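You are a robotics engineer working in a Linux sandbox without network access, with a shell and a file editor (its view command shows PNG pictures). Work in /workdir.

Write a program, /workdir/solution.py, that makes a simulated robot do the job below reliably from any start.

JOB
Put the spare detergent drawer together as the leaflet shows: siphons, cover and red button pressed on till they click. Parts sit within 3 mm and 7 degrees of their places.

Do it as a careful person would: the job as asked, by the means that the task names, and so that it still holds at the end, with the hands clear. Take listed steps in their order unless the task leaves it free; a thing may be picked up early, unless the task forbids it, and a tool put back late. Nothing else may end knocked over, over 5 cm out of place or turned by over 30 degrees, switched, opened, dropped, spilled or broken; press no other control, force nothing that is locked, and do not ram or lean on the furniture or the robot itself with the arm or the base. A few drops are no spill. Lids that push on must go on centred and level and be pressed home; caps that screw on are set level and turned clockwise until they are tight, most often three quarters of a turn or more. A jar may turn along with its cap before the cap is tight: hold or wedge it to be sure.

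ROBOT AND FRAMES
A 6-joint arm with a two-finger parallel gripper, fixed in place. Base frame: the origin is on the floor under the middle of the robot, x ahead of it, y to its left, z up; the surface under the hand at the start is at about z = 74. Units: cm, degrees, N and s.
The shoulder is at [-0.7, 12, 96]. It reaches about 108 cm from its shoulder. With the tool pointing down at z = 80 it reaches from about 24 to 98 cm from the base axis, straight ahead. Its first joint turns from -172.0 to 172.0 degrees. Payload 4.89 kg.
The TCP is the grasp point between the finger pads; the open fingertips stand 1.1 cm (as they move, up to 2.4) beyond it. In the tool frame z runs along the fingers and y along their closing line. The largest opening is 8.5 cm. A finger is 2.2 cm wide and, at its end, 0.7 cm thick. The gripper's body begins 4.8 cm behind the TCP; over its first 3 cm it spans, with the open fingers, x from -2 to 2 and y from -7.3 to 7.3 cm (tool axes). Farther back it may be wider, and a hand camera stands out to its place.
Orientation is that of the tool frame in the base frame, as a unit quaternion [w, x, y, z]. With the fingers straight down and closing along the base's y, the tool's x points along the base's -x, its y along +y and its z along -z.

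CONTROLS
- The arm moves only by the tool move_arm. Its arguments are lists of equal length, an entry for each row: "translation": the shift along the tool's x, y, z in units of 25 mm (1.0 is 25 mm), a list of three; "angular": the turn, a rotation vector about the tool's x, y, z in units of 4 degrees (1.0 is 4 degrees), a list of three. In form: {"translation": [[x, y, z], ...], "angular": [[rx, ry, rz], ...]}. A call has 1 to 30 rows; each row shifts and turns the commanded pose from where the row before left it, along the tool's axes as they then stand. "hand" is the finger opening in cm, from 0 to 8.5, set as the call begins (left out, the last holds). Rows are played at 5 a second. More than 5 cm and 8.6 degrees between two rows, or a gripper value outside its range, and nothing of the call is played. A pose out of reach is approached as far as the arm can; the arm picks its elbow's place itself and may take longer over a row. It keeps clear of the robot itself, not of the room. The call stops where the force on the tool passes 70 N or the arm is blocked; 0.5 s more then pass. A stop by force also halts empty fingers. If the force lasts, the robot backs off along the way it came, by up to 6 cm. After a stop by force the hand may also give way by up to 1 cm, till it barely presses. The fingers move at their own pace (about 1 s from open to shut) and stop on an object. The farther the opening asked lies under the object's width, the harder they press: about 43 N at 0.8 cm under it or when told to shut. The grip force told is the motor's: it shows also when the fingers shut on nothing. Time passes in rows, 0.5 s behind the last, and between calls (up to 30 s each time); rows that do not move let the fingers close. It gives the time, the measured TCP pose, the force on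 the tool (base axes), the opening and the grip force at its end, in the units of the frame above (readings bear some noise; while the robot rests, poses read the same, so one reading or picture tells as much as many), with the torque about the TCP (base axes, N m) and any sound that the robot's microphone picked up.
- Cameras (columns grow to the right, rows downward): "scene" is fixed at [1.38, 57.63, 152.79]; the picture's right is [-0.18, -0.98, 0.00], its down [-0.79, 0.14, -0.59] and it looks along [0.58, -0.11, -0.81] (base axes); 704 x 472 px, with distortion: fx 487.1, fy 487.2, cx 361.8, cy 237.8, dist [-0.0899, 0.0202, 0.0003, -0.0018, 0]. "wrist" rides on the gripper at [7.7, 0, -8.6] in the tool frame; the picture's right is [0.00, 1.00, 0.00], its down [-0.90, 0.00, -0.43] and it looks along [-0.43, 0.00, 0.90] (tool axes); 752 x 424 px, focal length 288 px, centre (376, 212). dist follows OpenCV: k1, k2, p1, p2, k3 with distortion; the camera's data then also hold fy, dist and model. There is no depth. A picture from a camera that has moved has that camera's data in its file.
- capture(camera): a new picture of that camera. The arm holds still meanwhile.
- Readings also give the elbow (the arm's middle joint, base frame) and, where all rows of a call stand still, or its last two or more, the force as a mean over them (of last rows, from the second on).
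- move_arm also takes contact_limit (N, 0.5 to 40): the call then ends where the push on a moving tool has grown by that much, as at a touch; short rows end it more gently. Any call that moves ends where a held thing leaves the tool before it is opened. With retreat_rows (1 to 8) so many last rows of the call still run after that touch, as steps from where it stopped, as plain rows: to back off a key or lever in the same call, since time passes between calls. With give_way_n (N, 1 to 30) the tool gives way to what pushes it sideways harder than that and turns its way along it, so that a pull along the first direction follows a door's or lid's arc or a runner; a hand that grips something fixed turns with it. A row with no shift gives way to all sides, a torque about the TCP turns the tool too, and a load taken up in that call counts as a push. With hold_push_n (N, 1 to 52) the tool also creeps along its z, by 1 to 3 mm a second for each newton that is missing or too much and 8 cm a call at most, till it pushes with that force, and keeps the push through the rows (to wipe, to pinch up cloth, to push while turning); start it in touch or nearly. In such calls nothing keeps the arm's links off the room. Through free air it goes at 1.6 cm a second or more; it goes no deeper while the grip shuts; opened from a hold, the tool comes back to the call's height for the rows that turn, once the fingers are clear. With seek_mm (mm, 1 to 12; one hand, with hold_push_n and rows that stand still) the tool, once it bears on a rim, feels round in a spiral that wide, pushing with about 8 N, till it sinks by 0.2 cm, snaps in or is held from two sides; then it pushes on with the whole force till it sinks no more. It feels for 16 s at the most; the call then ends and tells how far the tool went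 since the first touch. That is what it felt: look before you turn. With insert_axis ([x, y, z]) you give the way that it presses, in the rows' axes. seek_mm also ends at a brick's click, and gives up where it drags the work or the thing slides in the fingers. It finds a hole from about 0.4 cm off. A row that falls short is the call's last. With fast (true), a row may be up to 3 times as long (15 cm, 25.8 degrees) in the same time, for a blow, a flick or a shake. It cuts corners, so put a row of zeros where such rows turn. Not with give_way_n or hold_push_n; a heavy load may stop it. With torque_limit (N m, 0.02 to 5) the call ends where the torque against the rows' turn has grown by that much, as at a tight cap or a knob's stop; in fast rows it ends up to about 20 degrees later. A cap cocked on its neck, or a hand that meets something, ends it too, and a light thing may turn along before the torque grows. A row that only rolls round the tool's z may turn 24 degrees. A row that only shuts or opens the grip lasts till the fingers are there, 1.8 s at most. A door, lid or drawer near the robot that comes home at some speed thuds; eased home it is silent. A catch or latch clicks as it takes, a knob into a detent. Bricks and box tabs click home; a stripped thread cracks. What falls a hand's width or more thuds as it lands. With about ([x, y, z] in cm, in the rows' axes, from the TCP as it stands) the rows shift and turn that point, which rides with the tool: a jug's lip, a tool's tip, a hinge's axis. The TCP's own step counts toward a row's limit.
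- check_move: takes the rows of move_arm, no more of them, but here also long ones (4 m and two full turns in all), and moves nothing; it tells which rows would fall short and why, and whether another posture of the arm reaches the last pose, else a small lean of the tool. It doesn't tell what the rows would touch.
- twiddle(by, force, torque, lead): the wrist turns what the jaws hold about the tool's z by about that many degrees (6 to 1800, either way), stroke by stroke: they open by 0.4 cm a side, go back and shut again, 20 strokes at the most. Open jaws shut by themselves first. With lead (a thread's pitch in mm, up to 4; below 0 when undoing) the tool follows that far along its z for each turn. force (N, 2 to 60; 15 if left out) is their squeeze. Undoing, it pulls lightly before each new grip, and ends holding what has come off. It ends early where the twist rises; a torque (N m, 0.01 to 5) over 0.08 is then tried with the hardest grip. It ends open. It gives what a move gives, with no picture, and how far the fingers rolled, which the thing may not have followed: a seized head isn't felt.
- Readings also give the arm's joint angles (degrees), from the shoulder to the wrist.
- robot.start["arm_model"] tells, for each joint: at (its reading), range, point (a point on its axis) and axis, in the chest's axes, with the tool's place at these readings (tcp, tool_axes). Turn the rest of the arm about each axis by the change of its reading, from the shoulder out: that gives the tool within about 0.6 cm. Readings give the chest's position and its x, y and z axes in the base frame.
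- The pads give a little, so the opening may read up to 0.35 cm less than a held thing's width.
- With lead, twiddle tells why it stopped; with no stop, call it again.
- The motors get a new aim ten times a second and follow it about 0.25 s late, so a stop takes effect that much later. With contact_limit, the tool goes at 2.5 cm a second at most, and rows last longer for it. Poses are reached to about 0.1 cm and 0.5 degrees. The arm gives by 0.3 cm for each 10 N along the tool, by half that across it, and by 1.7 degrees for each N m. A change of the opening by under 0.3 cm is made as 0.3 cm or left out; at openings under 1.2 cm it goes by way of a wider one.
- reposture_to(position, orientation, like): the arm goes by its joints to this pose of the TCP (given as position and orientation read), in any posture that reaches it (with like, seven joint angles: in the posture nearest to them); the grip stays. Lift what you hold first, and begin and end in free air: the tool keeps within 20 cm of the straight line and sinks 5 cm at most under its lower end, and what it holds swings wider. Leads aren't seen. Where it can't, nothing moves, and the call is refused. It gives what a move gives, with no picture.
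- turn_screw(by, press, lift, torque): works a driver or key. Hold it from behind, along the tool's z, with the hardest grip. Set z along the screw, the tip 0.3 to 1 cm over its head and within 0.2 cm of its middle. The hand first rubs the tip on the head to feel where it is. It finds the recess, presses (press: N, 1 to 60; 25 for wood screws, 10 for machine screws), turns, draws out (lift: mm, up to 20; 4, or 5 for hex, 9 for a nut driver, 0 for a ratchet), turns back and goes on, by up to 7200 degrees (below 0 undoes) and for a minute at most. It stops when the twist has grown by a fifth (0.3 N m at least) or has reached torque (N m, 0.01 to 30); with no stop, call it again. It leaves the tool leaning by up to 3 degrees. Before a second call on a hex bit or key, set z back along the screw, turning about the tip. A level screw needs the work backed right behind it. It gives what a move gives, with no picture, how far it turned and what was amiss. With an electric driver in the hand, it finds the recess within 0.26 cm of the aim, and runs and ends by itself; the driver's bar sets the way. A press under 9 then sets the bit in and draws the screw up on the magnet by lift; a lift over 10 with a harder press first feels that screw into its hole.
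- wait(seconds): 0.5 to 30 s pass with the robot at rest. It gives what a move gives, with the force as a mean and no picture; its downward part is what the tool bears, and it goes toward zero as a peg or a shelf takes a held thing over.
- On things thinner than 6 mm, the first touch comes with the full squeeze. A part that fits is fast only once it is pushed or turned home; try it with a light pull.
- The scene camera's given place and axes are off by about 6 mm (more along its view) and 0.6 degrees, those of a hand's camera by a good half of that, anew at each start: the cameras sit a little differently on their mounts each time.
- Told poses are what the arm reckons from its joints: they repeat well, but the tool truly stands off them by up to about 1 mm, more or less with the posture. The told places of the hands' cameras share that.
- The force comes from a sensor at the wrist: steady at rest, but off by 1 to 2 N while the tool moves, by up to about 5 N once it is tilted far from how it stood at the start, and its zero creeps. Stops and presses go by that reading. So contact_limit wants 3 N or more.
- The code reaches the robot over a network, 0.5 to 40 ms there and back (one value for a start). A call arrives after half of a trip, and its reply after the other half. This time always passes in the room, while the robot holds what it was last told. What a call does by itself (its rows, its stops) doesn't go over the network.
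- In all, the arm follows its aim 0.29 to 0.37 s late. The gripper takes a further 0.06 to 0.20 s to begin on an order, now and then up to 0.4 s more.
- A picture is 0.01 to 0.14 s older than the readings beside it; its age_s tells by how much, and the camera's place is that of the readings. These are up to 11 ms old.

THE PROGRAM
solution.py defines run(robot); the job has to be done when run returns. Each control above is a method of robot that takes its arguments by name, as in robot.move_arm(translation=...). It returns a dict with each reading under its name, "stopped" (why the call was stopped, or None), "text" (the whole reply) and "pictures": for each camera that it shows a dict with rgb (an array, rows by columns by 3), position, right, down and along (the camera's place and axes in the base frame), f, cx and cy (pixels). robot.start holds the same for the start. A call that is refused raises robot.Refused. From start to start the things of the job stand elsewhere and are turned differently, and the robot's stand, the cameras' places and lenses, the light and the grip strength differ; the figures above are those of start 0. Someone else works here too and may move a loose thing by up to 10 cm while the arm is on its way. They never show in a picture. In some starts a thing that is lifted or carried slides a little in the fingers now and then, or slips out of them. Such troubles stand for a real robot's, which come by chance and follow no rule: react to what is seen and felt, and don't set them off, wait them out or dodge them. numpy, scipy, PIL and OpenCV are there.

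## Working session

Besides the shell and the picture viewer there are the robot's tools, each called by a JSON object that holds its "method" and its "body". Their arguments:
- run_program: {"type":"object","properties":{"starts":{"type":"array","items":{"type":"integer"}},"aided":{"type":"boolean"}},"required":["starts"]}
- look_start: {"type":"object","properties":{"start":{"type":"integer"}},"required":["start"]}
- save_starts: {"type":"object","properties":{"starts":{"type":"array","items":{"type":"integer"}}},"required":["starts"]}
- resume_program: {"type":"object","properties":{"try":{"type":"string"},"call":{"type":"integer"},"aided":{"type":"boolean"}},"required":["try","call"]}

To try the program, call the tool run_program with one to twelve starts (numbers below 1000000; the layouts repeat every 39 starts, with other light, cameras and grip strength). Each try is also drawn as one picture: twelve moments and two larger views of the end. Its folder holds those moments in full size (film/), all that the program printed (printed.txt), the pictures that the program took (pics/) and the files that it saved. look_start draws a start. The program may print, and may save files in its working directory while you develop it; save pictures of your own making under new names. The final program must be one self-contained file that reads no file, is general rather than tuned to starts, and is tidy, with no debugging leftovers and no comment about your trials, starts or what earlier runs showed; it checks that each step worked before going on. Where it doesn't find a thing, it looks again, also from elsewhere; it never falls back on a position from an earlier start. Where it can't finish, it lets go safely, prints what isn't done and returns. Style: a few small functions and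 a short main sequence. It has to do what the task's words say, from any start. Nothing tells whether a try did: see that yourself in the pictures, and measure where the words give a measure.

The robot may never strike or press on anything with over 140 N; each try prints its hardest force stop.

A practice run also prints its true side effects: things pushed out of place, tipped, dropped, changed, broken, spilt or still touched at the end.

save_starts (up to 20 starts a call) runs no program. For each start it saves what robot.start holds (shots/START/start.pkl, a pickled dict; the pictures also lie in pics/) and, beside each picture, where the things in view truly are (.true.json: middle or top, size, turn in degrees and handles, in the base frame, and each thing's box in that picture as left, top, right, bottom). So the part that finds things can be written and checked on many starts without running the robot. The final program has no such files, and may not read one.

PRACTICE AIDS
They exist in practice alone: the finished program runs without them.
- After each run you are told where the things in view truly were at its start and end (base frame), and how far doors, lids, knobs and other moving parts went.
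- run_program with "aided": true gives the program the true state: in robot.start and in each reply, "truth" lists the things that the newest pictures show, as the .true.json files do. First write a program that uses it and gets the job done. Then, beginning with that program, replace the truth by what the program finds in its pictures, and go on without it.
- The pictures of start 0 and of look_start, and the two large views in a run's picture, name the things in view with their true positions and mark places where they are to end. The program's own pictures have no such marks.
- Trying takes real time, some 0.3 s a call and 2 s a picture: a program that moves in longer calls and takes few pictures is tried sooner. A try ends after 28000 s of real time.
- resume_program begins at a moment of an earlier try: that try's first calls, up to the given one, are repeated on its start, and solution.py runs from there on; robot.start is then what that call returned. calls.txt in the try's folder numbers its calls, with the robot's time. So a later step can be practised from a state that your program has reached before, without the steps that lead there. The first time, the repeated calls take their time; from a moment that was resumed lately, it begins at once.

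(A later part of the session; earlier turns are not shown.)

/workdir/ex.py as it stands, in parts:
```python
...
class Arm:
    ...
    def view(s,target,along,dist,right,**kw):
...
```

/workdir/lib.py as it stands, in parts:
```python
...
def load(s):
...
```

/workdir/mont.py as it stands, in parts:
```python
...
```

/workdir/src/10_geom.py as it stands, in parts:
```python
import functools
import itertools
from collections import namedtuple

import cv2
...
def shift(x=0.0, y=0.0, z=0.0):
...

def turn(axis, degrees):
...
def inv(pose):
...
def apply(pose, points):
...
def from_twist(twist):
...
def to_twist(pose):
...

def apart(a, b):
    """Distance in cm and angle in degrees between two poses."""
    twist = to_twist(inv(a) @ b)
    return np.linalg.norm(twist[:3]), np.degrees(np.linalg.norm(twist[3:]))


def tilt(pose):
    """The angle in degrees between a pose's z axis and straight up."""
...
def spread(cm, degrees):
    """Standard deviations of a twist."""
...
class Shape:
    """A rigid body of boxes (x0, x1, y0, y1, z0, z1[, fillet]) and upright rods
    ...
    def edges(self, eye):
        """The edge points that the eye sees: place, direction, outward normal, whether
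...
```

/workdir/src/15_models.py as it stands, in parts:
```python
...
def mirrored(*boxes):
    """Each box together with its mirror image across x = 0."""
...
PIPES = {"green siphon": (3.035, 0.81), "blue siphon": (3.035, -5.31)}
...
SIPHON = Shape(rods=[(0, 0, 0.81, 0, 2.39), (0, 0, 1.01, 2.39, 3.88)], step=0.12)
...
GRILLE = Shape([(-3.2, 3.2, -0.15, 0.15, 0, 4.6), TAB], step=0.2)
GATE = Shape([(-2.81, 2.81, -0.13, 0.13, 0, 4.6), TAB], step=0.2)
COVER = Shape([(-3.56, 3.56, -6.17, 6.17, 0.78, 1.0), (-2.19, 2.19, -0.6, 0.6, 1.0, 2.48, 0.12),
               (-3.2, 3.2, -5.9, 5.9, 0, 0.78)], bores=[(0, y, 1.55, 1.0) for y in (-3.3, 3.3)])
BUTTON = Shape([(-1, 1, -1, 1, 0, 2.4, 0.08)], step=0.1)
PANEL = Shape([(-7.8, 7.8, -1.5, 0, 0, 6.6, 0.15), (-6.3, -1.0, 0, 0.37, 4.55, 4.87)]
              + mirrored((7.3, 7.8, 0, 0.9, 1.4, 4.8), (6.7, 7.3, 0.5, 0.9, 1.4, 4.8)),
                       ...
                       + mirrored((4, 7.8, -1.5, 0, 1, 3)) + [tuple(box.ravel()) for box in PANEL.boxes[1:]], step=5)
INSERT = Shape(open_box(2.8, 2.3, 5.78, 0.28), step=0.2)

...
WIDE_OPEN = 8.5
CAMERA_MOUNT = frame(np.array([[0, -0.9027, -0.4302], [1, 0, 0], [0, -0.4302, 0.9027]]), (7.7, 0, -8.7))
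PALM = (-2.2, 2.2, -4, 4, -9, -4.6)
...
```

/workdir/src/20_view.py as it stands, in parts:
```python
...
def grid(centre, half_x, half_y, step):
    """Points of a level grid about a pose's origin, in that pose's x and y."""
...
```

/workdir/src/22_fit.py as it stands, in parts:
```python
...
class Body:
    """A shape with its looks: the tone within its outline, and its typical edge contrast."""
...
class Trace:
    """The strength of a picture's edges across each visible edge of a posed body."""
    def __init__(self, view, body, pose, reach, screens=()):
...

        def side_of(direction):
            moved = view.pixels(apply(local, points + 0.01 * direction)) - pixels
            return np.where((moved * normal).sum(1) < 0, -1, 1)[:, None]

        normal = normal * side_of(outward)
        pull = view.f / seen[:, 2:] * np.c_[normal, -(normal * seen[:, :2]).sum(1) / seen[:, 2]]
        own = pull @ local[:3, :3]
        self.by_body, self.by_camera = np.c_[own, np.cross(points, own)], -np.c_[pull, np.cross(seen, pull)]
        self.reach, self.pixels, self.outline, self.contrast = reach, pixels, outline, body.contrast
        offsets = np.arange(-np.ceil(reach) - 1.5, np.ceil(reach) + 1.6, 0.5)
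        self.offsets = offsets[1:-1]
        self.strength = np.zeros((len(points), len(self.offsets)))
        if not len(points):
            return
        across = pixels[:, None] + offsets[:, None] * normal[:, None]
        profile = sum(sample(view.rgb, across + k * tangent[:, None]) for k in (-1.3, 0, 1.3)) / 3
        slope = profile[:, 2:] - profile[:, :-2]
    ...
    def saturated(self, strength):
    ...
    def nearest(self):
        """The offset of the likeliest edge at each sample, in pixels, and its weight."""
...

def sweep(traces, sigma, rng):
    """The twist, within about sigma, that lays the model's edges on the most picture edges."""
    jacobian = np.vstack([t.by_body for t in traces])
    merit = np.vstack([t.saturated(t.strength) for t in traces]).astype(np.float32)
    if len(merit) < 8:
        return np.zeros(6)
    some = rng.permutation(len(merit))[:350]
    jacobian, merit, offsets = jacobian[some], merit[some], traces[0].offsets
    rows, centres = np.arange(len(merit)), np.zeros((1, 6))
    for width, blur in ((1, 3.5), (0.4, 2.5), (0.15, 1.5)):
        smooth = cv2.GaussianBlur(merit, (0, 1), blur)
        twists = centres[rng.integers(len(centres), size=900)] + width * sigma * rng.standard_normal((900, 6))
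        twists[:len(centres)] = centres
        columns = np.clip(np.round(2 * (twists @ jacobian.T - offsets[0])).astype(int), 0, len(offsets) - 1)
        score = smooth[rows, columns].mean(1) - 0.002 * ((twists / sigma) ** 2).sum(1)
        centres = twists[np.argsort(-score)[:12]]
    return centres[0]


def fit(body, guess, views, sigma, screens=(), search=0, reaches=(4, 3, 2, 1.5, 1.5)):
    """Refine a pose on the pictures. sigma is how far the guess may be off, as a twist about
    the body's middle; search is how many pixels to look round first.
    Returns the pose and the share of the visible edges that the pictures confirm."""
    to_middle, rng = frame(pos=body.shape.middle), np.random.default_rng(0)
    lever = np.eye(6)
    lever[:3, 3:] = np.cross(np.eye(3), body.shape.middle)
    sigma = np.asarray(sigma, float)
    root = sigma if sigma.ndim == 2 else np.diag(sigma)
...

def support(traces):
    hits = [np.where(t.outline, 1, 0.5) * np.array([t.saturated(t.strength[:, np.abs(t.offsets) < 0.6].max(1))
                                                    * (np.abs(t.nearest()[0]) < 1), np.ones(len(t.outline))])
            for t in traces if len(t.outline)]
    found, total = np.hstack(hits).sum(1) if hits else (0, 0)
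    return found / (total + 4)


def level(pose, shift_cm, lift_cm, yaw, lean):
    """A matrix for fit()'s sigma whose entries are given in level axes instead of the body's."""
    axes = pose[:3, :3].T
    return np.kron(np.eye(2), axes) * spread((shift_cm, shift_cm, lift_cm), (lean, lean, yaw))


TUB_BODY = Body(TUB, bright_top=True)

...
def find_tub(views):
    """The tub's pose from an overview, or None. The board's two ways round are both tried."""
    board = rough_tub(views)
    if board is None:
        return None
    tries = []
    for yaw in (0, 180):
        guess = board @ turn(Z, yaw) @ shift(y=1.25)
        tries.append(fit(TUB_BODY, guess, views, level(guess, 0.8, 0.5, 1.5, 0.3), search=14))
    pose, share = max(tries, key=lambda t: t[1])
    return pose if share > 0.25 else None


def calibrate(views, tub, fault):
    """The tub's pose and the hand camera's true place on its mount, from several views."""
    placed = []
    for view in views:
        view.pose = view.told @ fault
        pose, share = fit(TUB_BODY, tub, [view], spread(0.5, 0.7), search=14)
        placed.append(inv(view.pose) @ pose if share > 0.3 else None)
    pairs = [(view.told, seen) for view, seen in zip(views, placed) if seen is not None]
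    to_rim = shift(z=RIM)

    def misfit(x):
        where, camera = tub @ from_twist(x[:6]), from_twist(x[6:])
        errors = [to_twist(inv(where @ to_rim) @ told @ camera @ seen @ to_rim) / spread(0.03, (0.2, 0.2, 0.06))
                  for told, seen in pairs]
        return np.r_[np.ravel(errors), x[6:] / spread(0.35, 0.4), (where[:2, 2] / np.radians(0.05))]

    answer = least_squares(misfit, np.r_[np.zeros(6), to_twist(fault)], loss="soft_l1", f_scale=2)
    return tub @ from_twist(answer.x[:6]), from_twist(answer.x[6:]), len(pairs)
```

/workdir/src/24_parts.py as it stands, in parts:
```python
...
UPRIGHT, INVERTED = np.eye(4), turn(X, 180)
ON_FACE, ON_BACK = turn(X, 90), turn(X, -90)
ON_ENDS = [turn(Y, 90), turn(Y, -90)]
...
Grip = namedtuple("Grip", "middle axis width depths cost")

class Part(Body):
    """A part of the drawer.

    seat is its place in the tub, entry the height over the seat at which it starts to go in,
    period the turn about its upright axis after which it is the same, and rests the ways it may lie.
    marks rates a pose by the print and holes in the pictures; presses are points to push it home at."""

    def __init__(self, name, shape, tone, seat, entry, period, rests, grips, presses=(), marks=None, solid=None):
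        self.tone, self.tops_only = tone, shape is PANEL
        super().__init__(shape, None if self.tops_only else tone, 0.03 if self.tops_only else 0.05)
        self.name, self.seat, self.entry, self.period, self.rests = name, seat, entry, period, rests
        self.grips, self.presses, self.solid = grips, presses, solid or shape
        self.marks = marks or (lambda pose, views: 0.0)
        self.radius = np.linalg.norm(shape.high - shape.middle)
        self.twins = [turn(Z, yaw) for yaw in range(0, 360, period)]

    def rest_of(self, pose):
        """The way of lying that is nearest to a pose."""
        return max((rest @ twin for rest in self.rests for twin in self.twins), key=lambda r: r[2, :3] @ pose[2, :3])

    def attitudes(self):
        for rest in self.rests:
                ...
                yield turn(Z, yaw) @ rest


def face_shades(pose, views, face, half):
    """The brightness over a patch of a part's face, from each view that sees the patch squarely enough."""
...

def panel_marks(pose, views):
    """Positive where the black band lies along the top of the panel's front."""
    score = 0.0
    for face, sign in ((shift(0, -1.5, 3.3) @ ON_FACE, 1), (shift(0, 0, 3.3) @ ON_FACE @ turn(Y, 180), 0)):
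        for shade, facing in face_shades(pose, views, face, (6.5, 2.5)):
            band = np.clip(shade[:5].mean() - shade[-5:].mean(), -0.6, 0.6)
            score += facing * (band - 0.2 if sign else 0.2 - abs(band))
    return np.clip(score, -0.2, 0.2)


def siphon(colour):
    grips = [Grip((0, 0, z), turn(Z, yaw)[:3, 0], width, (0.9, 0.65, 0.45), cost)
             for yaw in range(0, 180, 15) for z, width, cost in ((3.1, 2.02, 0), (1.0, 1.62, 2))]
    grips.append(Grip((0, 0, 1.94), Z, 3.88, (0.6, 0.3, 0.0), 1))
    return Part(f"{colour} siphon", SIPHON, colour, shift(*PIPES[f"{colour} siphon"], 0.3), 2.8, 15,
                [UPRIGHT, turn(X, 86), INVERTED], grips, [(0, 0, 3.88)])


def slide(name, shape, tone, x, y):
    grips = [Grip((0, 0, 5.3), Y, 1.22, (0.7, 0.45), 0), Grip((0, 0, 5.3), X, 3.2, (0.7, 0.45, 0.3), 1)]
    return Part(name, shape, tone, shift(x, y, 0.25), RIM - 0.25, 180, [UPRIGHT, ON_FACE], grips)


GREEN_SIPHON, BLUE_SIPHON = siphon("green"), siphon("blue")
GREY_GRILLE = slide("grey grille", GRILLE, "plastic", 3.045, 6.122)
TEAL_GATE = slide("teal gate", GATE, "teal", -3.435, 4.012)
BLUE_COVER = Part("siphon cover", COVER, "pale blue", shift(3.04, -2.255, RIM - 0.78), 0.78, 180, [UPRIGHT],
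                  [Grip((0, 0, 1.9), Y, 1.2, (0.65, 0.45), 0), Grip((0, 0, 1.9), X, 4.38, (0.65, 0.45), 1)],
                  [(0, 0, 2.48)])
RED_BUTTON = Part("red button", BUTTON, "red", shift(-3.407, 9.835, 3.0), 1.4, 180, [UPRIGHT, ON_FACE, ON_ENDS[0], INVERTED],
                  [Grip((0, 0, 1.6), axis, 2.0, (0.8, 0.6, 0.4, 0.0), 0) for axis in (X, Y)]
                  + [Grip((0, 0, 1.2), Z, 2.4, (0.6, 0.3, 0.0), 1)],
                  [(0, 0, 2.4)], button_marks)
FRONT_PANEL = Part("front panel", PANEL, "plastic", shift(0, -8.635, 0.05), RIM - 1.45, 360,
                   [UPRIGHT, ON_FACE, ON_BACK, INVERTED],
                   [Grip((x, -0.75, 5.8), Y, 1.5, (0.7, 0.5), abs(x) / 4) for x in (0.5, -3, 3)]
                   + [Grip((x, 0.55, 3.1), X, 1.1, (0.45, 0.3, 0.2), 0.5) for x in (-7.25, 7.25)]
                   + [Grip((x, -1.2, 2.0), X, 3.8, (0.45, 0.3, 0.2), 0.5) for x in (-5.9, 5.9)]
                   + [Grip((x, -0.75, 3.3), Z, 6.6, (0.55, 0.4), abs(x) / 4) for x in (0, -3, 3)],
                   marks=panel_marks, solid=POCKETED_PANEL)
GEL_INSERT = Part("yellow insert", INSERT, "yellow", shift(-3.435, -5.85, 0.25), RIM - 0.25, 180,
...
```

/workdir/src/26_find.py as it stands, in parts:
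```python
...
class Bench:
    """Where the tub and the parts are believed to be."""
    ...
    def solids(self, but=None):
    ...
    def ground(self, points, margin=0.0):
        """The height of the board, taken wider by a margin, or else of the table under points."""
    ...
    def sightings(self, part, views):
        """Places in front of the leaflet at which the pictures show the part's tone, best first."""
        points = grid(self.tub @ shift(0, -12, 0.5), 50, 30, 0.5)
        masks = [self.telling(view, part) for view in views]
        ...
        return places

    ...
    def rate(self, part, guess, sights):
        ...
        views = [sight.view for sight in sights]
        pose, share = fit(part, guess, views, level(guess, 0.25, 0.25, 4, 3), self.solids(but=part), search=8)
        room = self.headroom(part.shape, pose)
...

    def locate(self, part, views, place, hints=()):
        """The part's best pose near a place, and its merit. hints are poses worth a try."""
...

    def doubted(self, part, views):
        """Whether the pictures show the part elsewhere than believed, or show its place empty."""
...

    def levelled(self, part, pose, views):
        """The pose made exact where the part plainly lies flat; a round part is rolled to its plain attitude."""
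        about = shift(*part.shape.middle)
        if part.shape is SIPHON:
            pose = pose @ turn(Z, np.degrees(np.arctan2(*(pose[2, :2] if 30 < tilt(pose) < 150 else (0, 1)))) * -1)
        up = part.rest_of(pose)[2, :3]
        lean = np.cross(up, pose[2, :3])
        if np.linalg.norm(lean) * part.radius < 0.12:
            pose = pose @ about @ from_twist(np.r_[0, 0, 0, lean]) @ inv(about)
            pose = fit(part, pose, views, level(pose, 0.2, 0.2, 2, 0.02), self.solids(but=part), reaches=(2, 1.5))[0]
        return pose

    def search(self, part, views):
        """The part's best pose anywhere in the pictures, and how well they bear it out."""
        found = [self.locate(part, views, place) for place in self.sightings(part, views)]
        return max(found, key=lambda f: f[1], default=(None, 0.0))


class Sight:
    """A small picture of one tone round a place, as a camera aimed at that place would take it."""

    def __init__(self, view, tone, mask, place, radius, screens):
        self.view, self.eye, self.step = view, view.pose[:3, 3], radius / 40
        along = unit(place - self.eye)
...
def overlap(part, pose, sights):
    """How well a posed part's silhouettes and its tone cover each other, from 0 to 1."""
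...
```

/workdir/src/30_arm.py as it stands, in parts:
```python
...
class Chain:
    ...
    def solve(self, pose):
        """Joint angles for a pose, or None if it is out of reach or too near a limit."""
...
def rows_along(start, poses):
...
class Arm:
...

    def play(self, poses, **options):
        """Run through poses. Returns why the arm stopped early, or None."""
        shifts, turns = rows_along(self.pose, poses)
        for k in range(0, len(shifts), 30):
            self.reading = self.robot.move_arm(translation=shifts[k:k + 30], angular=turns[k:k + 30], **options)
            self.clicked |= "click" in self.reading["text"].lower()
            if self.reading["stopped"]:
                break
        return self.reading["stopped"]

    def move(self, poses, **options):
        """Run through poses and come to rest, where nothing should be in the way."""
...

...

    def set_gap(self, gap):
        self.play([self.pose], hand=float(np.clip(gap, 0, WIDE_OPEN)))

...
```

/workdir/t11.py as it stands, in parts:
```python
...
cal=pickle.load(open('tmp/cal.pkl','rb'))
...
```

View /workdir/tmp/a.png

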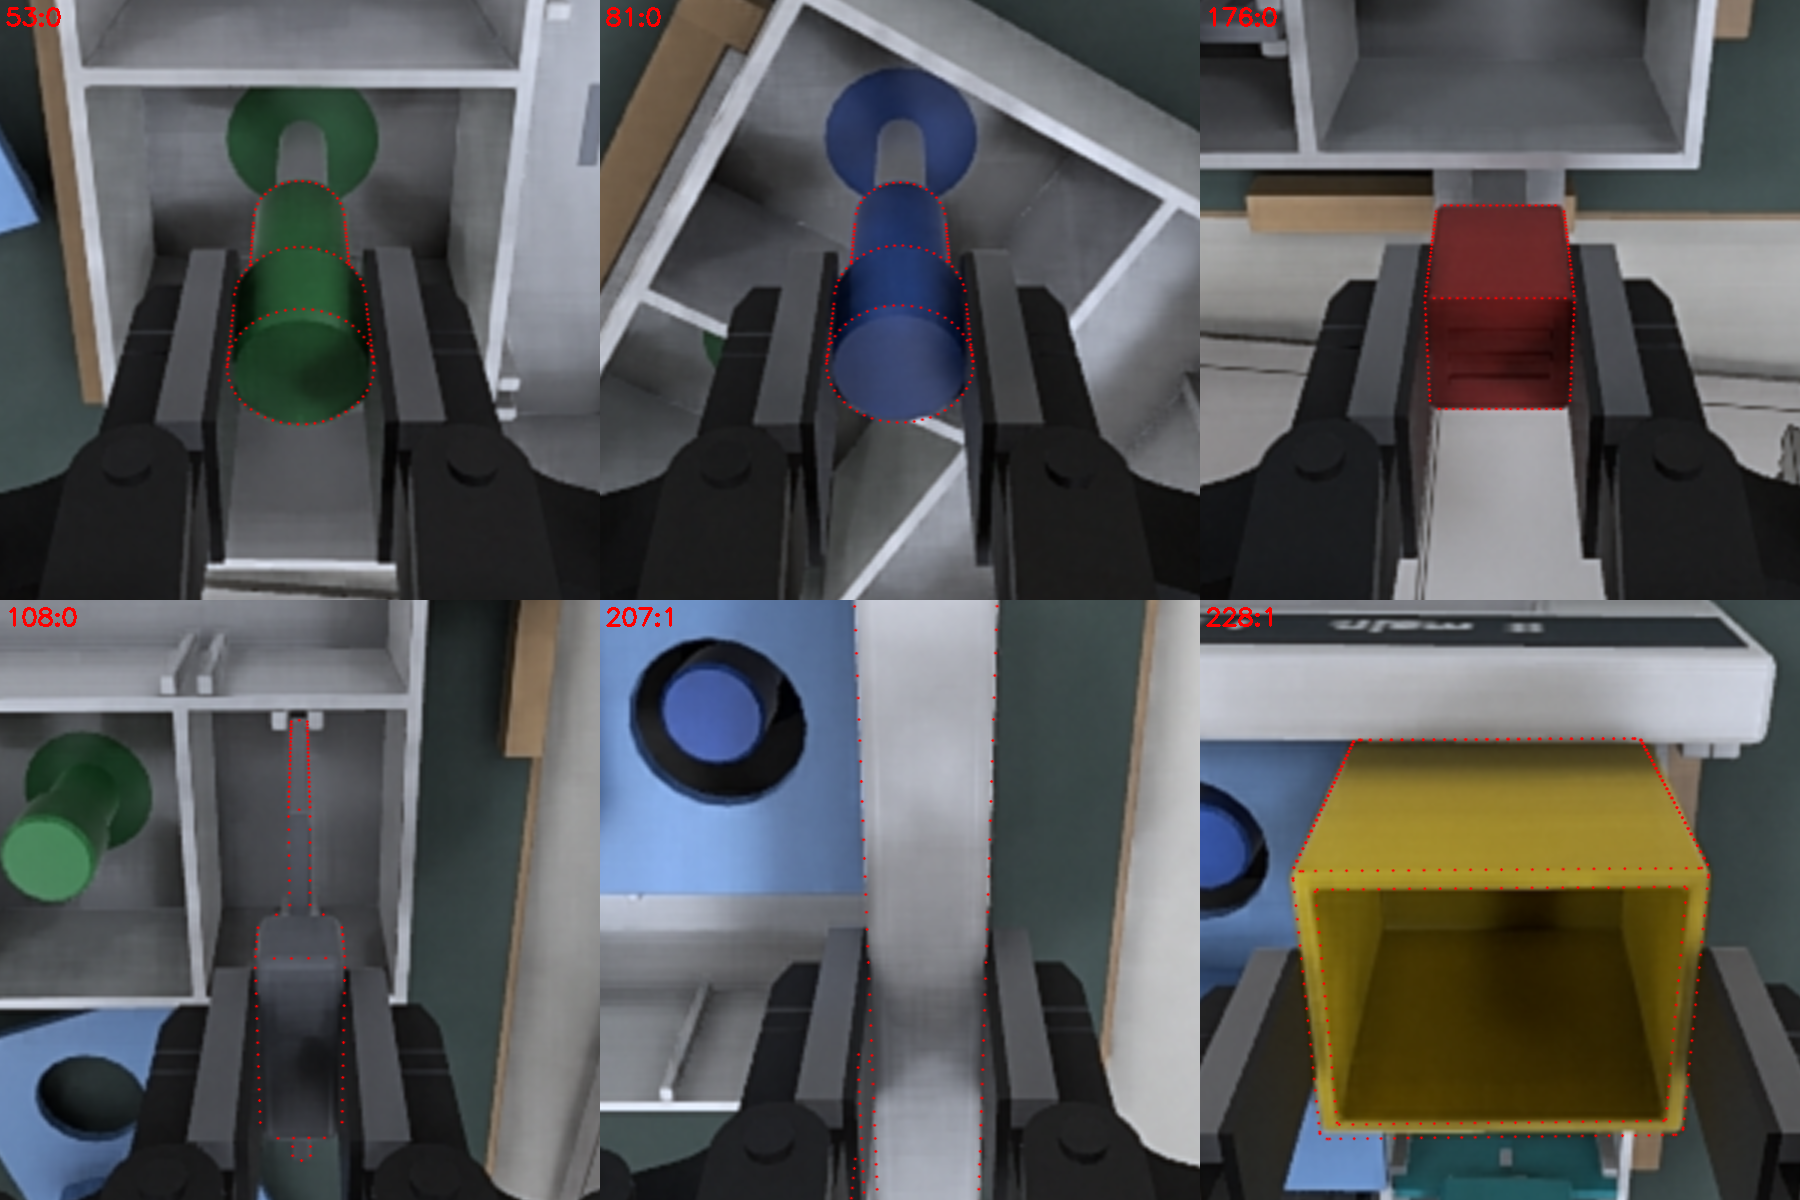

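```bash
cd /workdir && cp -r src tmp/src_v1 && python - <<'E'
import re
def sub(f,a,b,n=1):
    s=open('src/'+f).read(); assert s.count(a)>=1,(f,a); s=s.replace(a,b) if n==0 else s.replace(a,b,n); open('src/'+f,'w').write(s)
def between(f,a,b,new):
    s=open('src/'+f).read(); i=s.index(a); j=s.index(b,i) if b else len(s); open('src/'+f,'w').write(s[:i]+new+s[j:])
# geometry
sub('10_geom.py','''def apart(a, b):''','''def adjoint(pose):
    """The matrix that takes a twist from a pose's own frame to the frame that the pose is given in."""
    rot = pose[:3, :3]
    return np.block([[rot, np.cross(np.eye(3), pose[:3, 3]) @ rot], [0 * rot, rot]])


def apart(a, b):''')
# models
between('15_models.py','PANEL = Shape','INSERT =','''LEDGE = (-6.3, -1.0, 0, 0.37, 4.55, 4.87)
PANEL_BACK = [LEDGE] + mirrored((7.3, 7.8, 0, 0.84, 1.4, 4.8), (6.7, 7.3, 0.47, 0.84, 1.4, 4.8))
PANEL = Shape([(-7.8, 7.8, -1.6, 0, 0, 6.6, 0.2)] + PANEL_BACK,
              patches=[(-4.07, 4.07, -1.6, -1.6, 1.0, 3.1, -Y), (-7.45, 7.45, -1.6, -1.6, 3.8, 6.06, -Y)])
POCKETED_PANEL = Shape([(-7.8, 7.8, -1.6, 0, 0, 1.0), (-7.8, 7.8, -1.6, 0, 3.1, 6.6), (-4.1, 4.1, -0.4, 0, 1, 3.1)]
                       + mirrored((4.07, 7.8, -1.6, 0, 1, 3.1)) + PANEL_BACK, step=5)
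''')
between('15_models.py','CAMERA_MOUNT','PALM','')
# fit
between('22_fit.py','def fit(','def support','''def fit(body, guess, views, sigma, screens=(), search=0, reaches=(4, 3, 2, 1.5, 1.5), pivot=None):
    """Refine a pose on the pictures. sigma is how far the guess may be off, as a twist about a pivot
    (level axes at the body's middle if none is given); search is how many pixels to look round first.
    Returns the pose and the share of the visible edges that the pictures confirm."""
    pivot = shift(*apply(guess, body.shape.middle)) if pivot is None else pivot
    hinge, pose, traces = inv(guess) @ pivot, guess, []

    def trace_all(reach):
        found = [Trace(view, body, pose, reach, screens) for view in views]
        return found, np.vstack([t.by_body for t in found]) @ adjoint(hinge) * sigma

    if search:
        pose = pose @ hinge @ from_twist(sigma * sweep(*trace_all(search))) @ inv(hinge)
    for reach in reaches:
        traces, jacobian = trace_all(reach)
        if len(jacobian) < 8:
            return pose, 0.0
        offset, weight = map(np.concatenate, zip(*(t.nearest() for t in traces)))
        weight = weight / max(1, weight.sum() / 400) / 0.8 ** 2
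        strayed = to_twist(inv(pivot) @ pose @ hinge) / sigma
        step = np.linalg.solve(jacobian.T @ (jacobian * weight[:, None]) + np.eye(6),
                               jacobian.T @ (weight * offset) - strayed)
        pose = pose @ hinge @ from_twist(sigma * step) @ inv(hinge)
    return pose, support(traces)


''')
between('22_fit.py','def sweep(','def fit(','''def sweep(traces, jacobian):
    """The twist, in standard deviations, that lays the model's edges on the most picture edges."""
    merit = np.vstack([t.saturated(t.strength) for t in traces]).astype(np.float32)
    if len(merit) < 8:
        return np.zeros(6)
    rng = np.random.default_rng(0)
    some = rng.permutation(len(merit))[:350]
    jacobian, merit, offsets = jacobian[some], merit[some], traces[0].offsets
    rows, centres = np.arange(len(merit)), np.zeros((1, 6))
    for width, blur in ((1, 3.5), (0.4, 2.5), (0.15, 1.5)):
        smooth = cv2.GaussianBlur(merit, (0, 1), blur)
        twists = centres[rng.integers(len(centres), size=900)] + width * rng.standard_normal((900, 6))
        twists[:len(centres)] = centres
        columns = np.clip(np.round(2 * (twists @ jacobian.T - offsets[0])).astype(int), 0, len(offsets) - 1)
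        score = smooth[rows, columns].mean(1) - 0.002 * (twists ** 2).sum(1)
        centres = twists[np.argsort(-score)[:12]]
    return centres[0]


''')
between('22_fit.py','def level(','TUB_BODY =','''def level(shift_cm, lift_cm, yaw, lean):
    """Standard deviations of a twist for a thing that stands on level ground."""
    return spread((shift_cm, shift_cm, lift_cm), (lean, lean, yaw))


''')
sub('22_fit.py','level(guess, 0.8','level(0.8')
sub('22_fit.py','''        self.by_body, self.by_camera = np.c_[own, np.cross(points, own)], -np.c_[pull, np.cross(seen, pull)]
        self.reach, self.pixels, self.outline, self.contrast = reach, pixels, outline, body.contrast''','''        self.by_body = np.c_[own, np.cross(points, own)]
        self.reach, self.outline, self.contrast = reach, outline, body.contrast''')
sub('22_fit.py','''def calibrate(views, tub, fault):
    """The tub's pose and the hand camera's true place on its mount, from several views."""''','''def calibrate(views, tub, fault, height_error):
    """The tub's pose, the hand camera's true place on its mount, and how many of the views agreed.
    height_error is how far the tub's given height may be off."""''')
sub('22_fit.py','''        return np.r_[np.ravel(errors), x[6:] / spread(0.35, 0.4), (where[:2, 2] / np.radians(0.05))]''','''        return np.r_[np.ravel(errors), x[6:] / spread(0.35, 0.4), where[:2, 2] / np.radians(0.05), x[2] / height_error]''')
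sub('26_find.py','level(guess, 0.25','level(0.25'); sub('26_find.py','level(pose, 0.2','level(0.2')
# parts
between('24_parts.py','class Part','    def rest_of','''class Part(Body):
    """A part of the drawer.

    seat is its place in the tub, entry the height over the seat at which it is clear of the tub,
    period the turn about its upright axis after which it is the same, and rests the ways it may lie.
    It is pushed home at the point press; marks rates a pose by the print and holes in the pictures."""

    def __init__(self, name, shape, tone, seat, entry, period, rests, grips,
                 press=None, clicks=False, stands=True, marks=None, solid=None):
        self.tone, self.tops_only = tone, shape is PANEL
        super().__init__(shape, None if self.tops_only else tone, 0.03 if self.tops_only else 0.05)
        self.name, self.seat, self.entry, self.period, self.rests = name, seat, entry, period, rests
        self.grips, self.clicks, self.stands, self.solid = grips, clicks, stands, solid or shape
        self.press = press or (0, 0, shape.high[2])
        self.marks = marks or (lambda pose, views: 0.0)
        self.radius = np.linalg.norm(shape.high - shape.middle)
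        self.twins = [turn(Z, yaw) for yaw in range(0, 360, period)]

''')
between('24_parts.py','def panel_marks',None,'''def panel_marks(pose, views):
    """Positive where the black band lies along the top of the panel's front and the ledge is on its back."""
    score = 0.0
    for face, sign in ((shift(0, -1.6, 3.3) @ ON_FACE, 1), (shift(0, 0, 3.3) @ ON_FACE @ turn(Y, 180), 0)):
        for shade, facing in face_shades(pose, views, face, (6.5, 2.5)):
            band = np.clip(shade[:5].mean() - shade[-5:].mean(), -0.6, 0.6)
            score += facing * (band - 0.2 if sign else 0.2 - abs(band))
    behind = [view for view in views if apply(inv(pose), view.pose[:3, 3])[1] > 3]
    ledge = fit(LEDGE_BODY, pose, behind, spread(0.05, 0.2), reaches=(2, 1.5))[1] - 0.25 if behind else 0
    return np.clip(score, -0.2, 0.2) + 0.4 * ledge


def siphon(colour):
    grips = [Grip((0, 0, z), turn(Z, yaw)[:3, 0], width, (0.9, 0.65, 0.45), cost)
             for yaw in range(0, 180, 15) for z, width, cost in ((3.1, 2.0, 0), (1.0, 1.6, 2))]
    grips.append(Grip((0, 0, 1.94), Z, 3.88, (0.6, 0.3, 0.0), 1))
    return Part(f"{colour} siphon", SIPHON, colour, shift(*PIPES[f"{colour} siphon"], 0.45), 2.65, 15,
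                [UPRIGHT, turn(X, 86), INVERTED], grips, clicks=True)


def slide(name, shape, tone, x, y):
    grips = [Grip((0, 0, 5.3), Y, 1.2, (0.7, 0.45), 0), Grip((0, 0, 5.3), X, 3.2, (0.7, 0.45, 0.3), 1)]
    return Part(name, shape, tone, shift(x, y, 0.3), 4.3, 180, [UPRIGHT, turn(X, 84)], grips, stands=False)


LEDGE_BODY = Body(Shape([LEDGE]), contrast=0.03)
GREEN_SIPHON, BLUE_SIPHON = siphon("green"), siphon("blue")
GREY_GRILLE = slide("grey grille", GRILLE, "plastic", 3.045, 6.122)
TEAL_GATE = slide("teal gate", GATE, "teal", -3.435, 4.012)
BLUE_COVER = Part("siphon cover", COVER, "pale blue", shift(3.04, -2.255, 4.0), 0.6, 180, [UPRIGHT],
                  [Grip((0, 0, 1.9), Y, 1.2, (0.65, 0.45), 0), Grip((0, 0, 1.9), X, 4.38, (0.65, 0.45), 1)],
                  clicks=True)
RED_BUTTON = Part("red button", BUTTON, "red", shift(-3.407, 9.835, 3.0), 1.4, 180,
                  [UPRIGHT, ON_FACE, ON_ENDS[0], INVERTED],
                  [Grip((0, 0, 1.6), axis, 2.0, (0.8, 0.6, 0.4, 0.0), 0) for axis in (X, Y)]
                  + [Grip((0, 0, 1.2), Z, 2.4, (0.6, 0.3, 0.0), 1)],
                  clicks=True, marks=button_marks)
FRONT_PANEL = Part("front panel", PANEL, "plastic", shift(0, -8.62, 0.1), 4.7, 360,
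                   [UPRIGHT, ON_FACE, ON_BACK, INVERTED],
                   [Grip((x, -0.8, 5.8), Y, 1.6, (0.8, 0.5), abs(x) / 4) for x in (0, -3, 3)]
                   + [Grip((x, 0.55, 3.1), X, 1.1, (0.45, 0.3, 0.2), 0.5) for x in (-7.25, 7.25)]
                   + [Grip((x, -1.3, 2.05), X, 3.73, (0.45, 0.3, 0.2), 0.5) for x in (-5.935, 5.935)]
                   + [Grip((x, -0.8, 3.3), Z, 6.6, (0.55, 0.4), abs(x) / 4) for x in (0, -3, 3)],
                   press=(0, -0.8, 6.6), marks=panel_marks, solid=POCKETED_PANEL)
GEL_INSERT = Part("yellow insert", INSERT, "yellow", shift(-3.435, -5.85, 0.3), 4.5, 180,
                  [UPRIGHT, ON_FACE, ON_ENDS[0]],
                  [Grip((0, 0, 5.1), X, 5.6, (0.9, 0.5), 0), Grip((0, 0, 5.1), Y, 4.6, (0.9, 0.5), 0)],
                  press=(0, 2.16, 5.78))
PARTS = [GREEN_SIPHON, BLUE_SIPHON, GREY_GRILLE, BLUE_COVER, TEAL_GATE, RED_BUTTON, FRONT_PANEL, GEL_INSERT]
''')
E
cat t11.py | head -50; python - <<'E'
import pickle
c=pickle.load(open('/workdir/tmp/cal.pkl','rb')); print(type(c), list(c)[:3], type(list(c.values())[0]), len(list(c.values())[0]))
E
```

```text
from lib import *
import time
cal=pickle.load(open('tmp/cal.pkl','rb'))
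for s in [int(a) for a in sys.argv[1:]] or S14:
    st,arm,V,T=load(s)
    for v in V.values(): v.pose=v.told@cal[s][1]
    b=Bench(cal[s][0]); sur=[V[k] for k in V if k[:3] in('sur','ove')]
    for part in [GREEN_SIPHON,BLUE_SIPHON,BLUE_COVER,TEAL_GATE,RED_BUTTON,GEL_INSERT,GREY_GRILLE,FRONT_PANEL]:
        t0=time.time(); pose,m=b.search(part,sur) if part is not GREY_GRILLE else b.locate(part,sur,apply(b.tub,(25,-7.7,2))); t1=time.time()
        if pose is not None: b.poses[part]=pose
        line_=f'{s:2d} {part.name:14s} {m:.2f} {cmp(part,pose,T)} {t1-t0:.1f}s'
        cl=[V[k] for k in V if k[:-1]==TN[part]]
        if cl and pose is not None:
            p2,m2=b.locate(part,cl,apply(pose,part.shape.middle),[pose]); line_+=f' | {m2:.2f} {cmp(part,p2,T)} {time.time()-t1:.1f}s'
        print(line_)
<class 'dict'> [0, 1, 2] <class 'tuple'> 2
```

```bash
cd /workdir && cat > ed.py <<'E'
def sub(f,a,b,n=1):
    s=open('/workdir/src/'+f).read(); assert s.count(a)>=1,(f,a); s=s.replace(a,b) if n==0 else s.replace(a,b,n); open('/workdir/src/'+f,'w').write(s)
def between(f,a,b,new):
    s=open('/workdir/src/'+f).read(); i=s.index(a); j=s.index(b,i) if b else len(s); open('/workdir/src/'+f,'w').write(s[:i]+new+s[j:])
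E
python - <<'E'
from ed import *
sub('26_find.py',"grid(self.tub @ shift(0, -12, 0.5), 50, 30, 0.5)","grid(self.tub @ shift(0, -14, 0.5), 52, 30.5, 0.5)")
between('26_find.py','    def doubted','    def levelled','''    def shown(self, part, views):
        """Whether the pictures show the part where it is believed to be."""
        sights = self.sights(part, views, apply(self.poses[part], part.shape.middle))
        return bool(sights) and overlap(part, self.poses[part], sights) > 0.45

''')
between('26_find.py','    def levelled','class Sight','''    def levelled(self, part, pose, views):
        """The pose made exact where the part plainly lies flat; a round part is rolled to its plain attitude."""
        about = shift(*part.shape.middle)
        if part.shape is SIPHON and 30 < tilt(pose) < 150:
            pose = pose @ turn(Z, -np.degrees(np.arctan2(pose[2, 0], pose[2, 1])))
        lean = np.cross(part.rest_of(pose)[2, :3], pose[2, :3])
        if np.linalg.norm(lean) * part.radius < 0.12:
            pose = pose @ about @ from_twist(np.r_[0, 0, 0, -lean]) @ inv(about)
            pose = fit(part, pose, views, level(0.2, 0.2, 2, 0.02), self.solids(but=part), reaches=(2, 1.5))[0]
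        return pose

    def search(self, part, views, around=None):
        """The part's best pose in the pictures, or only close around a place, and how well they bear it out."""
        found = [self.locate(part, views, place) for place in self.sightings(part, views)
                 if around is None or np.linalg.norm(place - around) < 12 + part.radius]
        return max(found, key=lambda f: f[1], default=(None, 0.0))

    def seat(self, part, like):
        """The part's place in the tub, turned the way that is nearest to a pose."""
        return min((self.tub @ part.seat @ twin for twin in part.twins), key=lambda seat: apart(seat, like)[1])


''')
between('30_arm.py','    def play','    def move','''    def play(self, poses, **options):
        """Run through poses. Returns why the arm stopped early, or None."""
        shifts, turns = rows_along(self.pose, poses)
        for k in range(0, len(shifts), 30):
            self.reading = self.robot.move_arm(translation=shifts[k:k + 30], angular=turns[k:k + 30], **options)
            self.clicked |= bool(re.search(r"heard:.*(snap|click)", self.reading["text"]))
            if self.reading["stopped"]:
                break
        return self.reading["stopped"]

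''')
sub('10_geom.py','import itertools\n','import itertools\nimport re\n')
sub('30_arm.py','''    def set_gap''','''    def push(self, force, rows=5):
        """Bear down along the fingers with a force."""
        self.play([self.pose] * rows, hold_push_n=force)

    def set_gap''')
E
python - <<'E'
from lib import *
# check the sign of the levelling step
b=Bench(np.eye(4)); p=turn((1,2,0),1.5)@turn(Z,40); lean=np.cross(RED_BUTTON.rest_of(p)[2,:3],p[2,:3])
print(tilt(p@from_twist(np.r_[0,0,0,lean])),tilt(p@from_twist(np.r_[0,0,0,-lean])))
E
```

```text
0.00017134069323166003 2.9998286585731613
```

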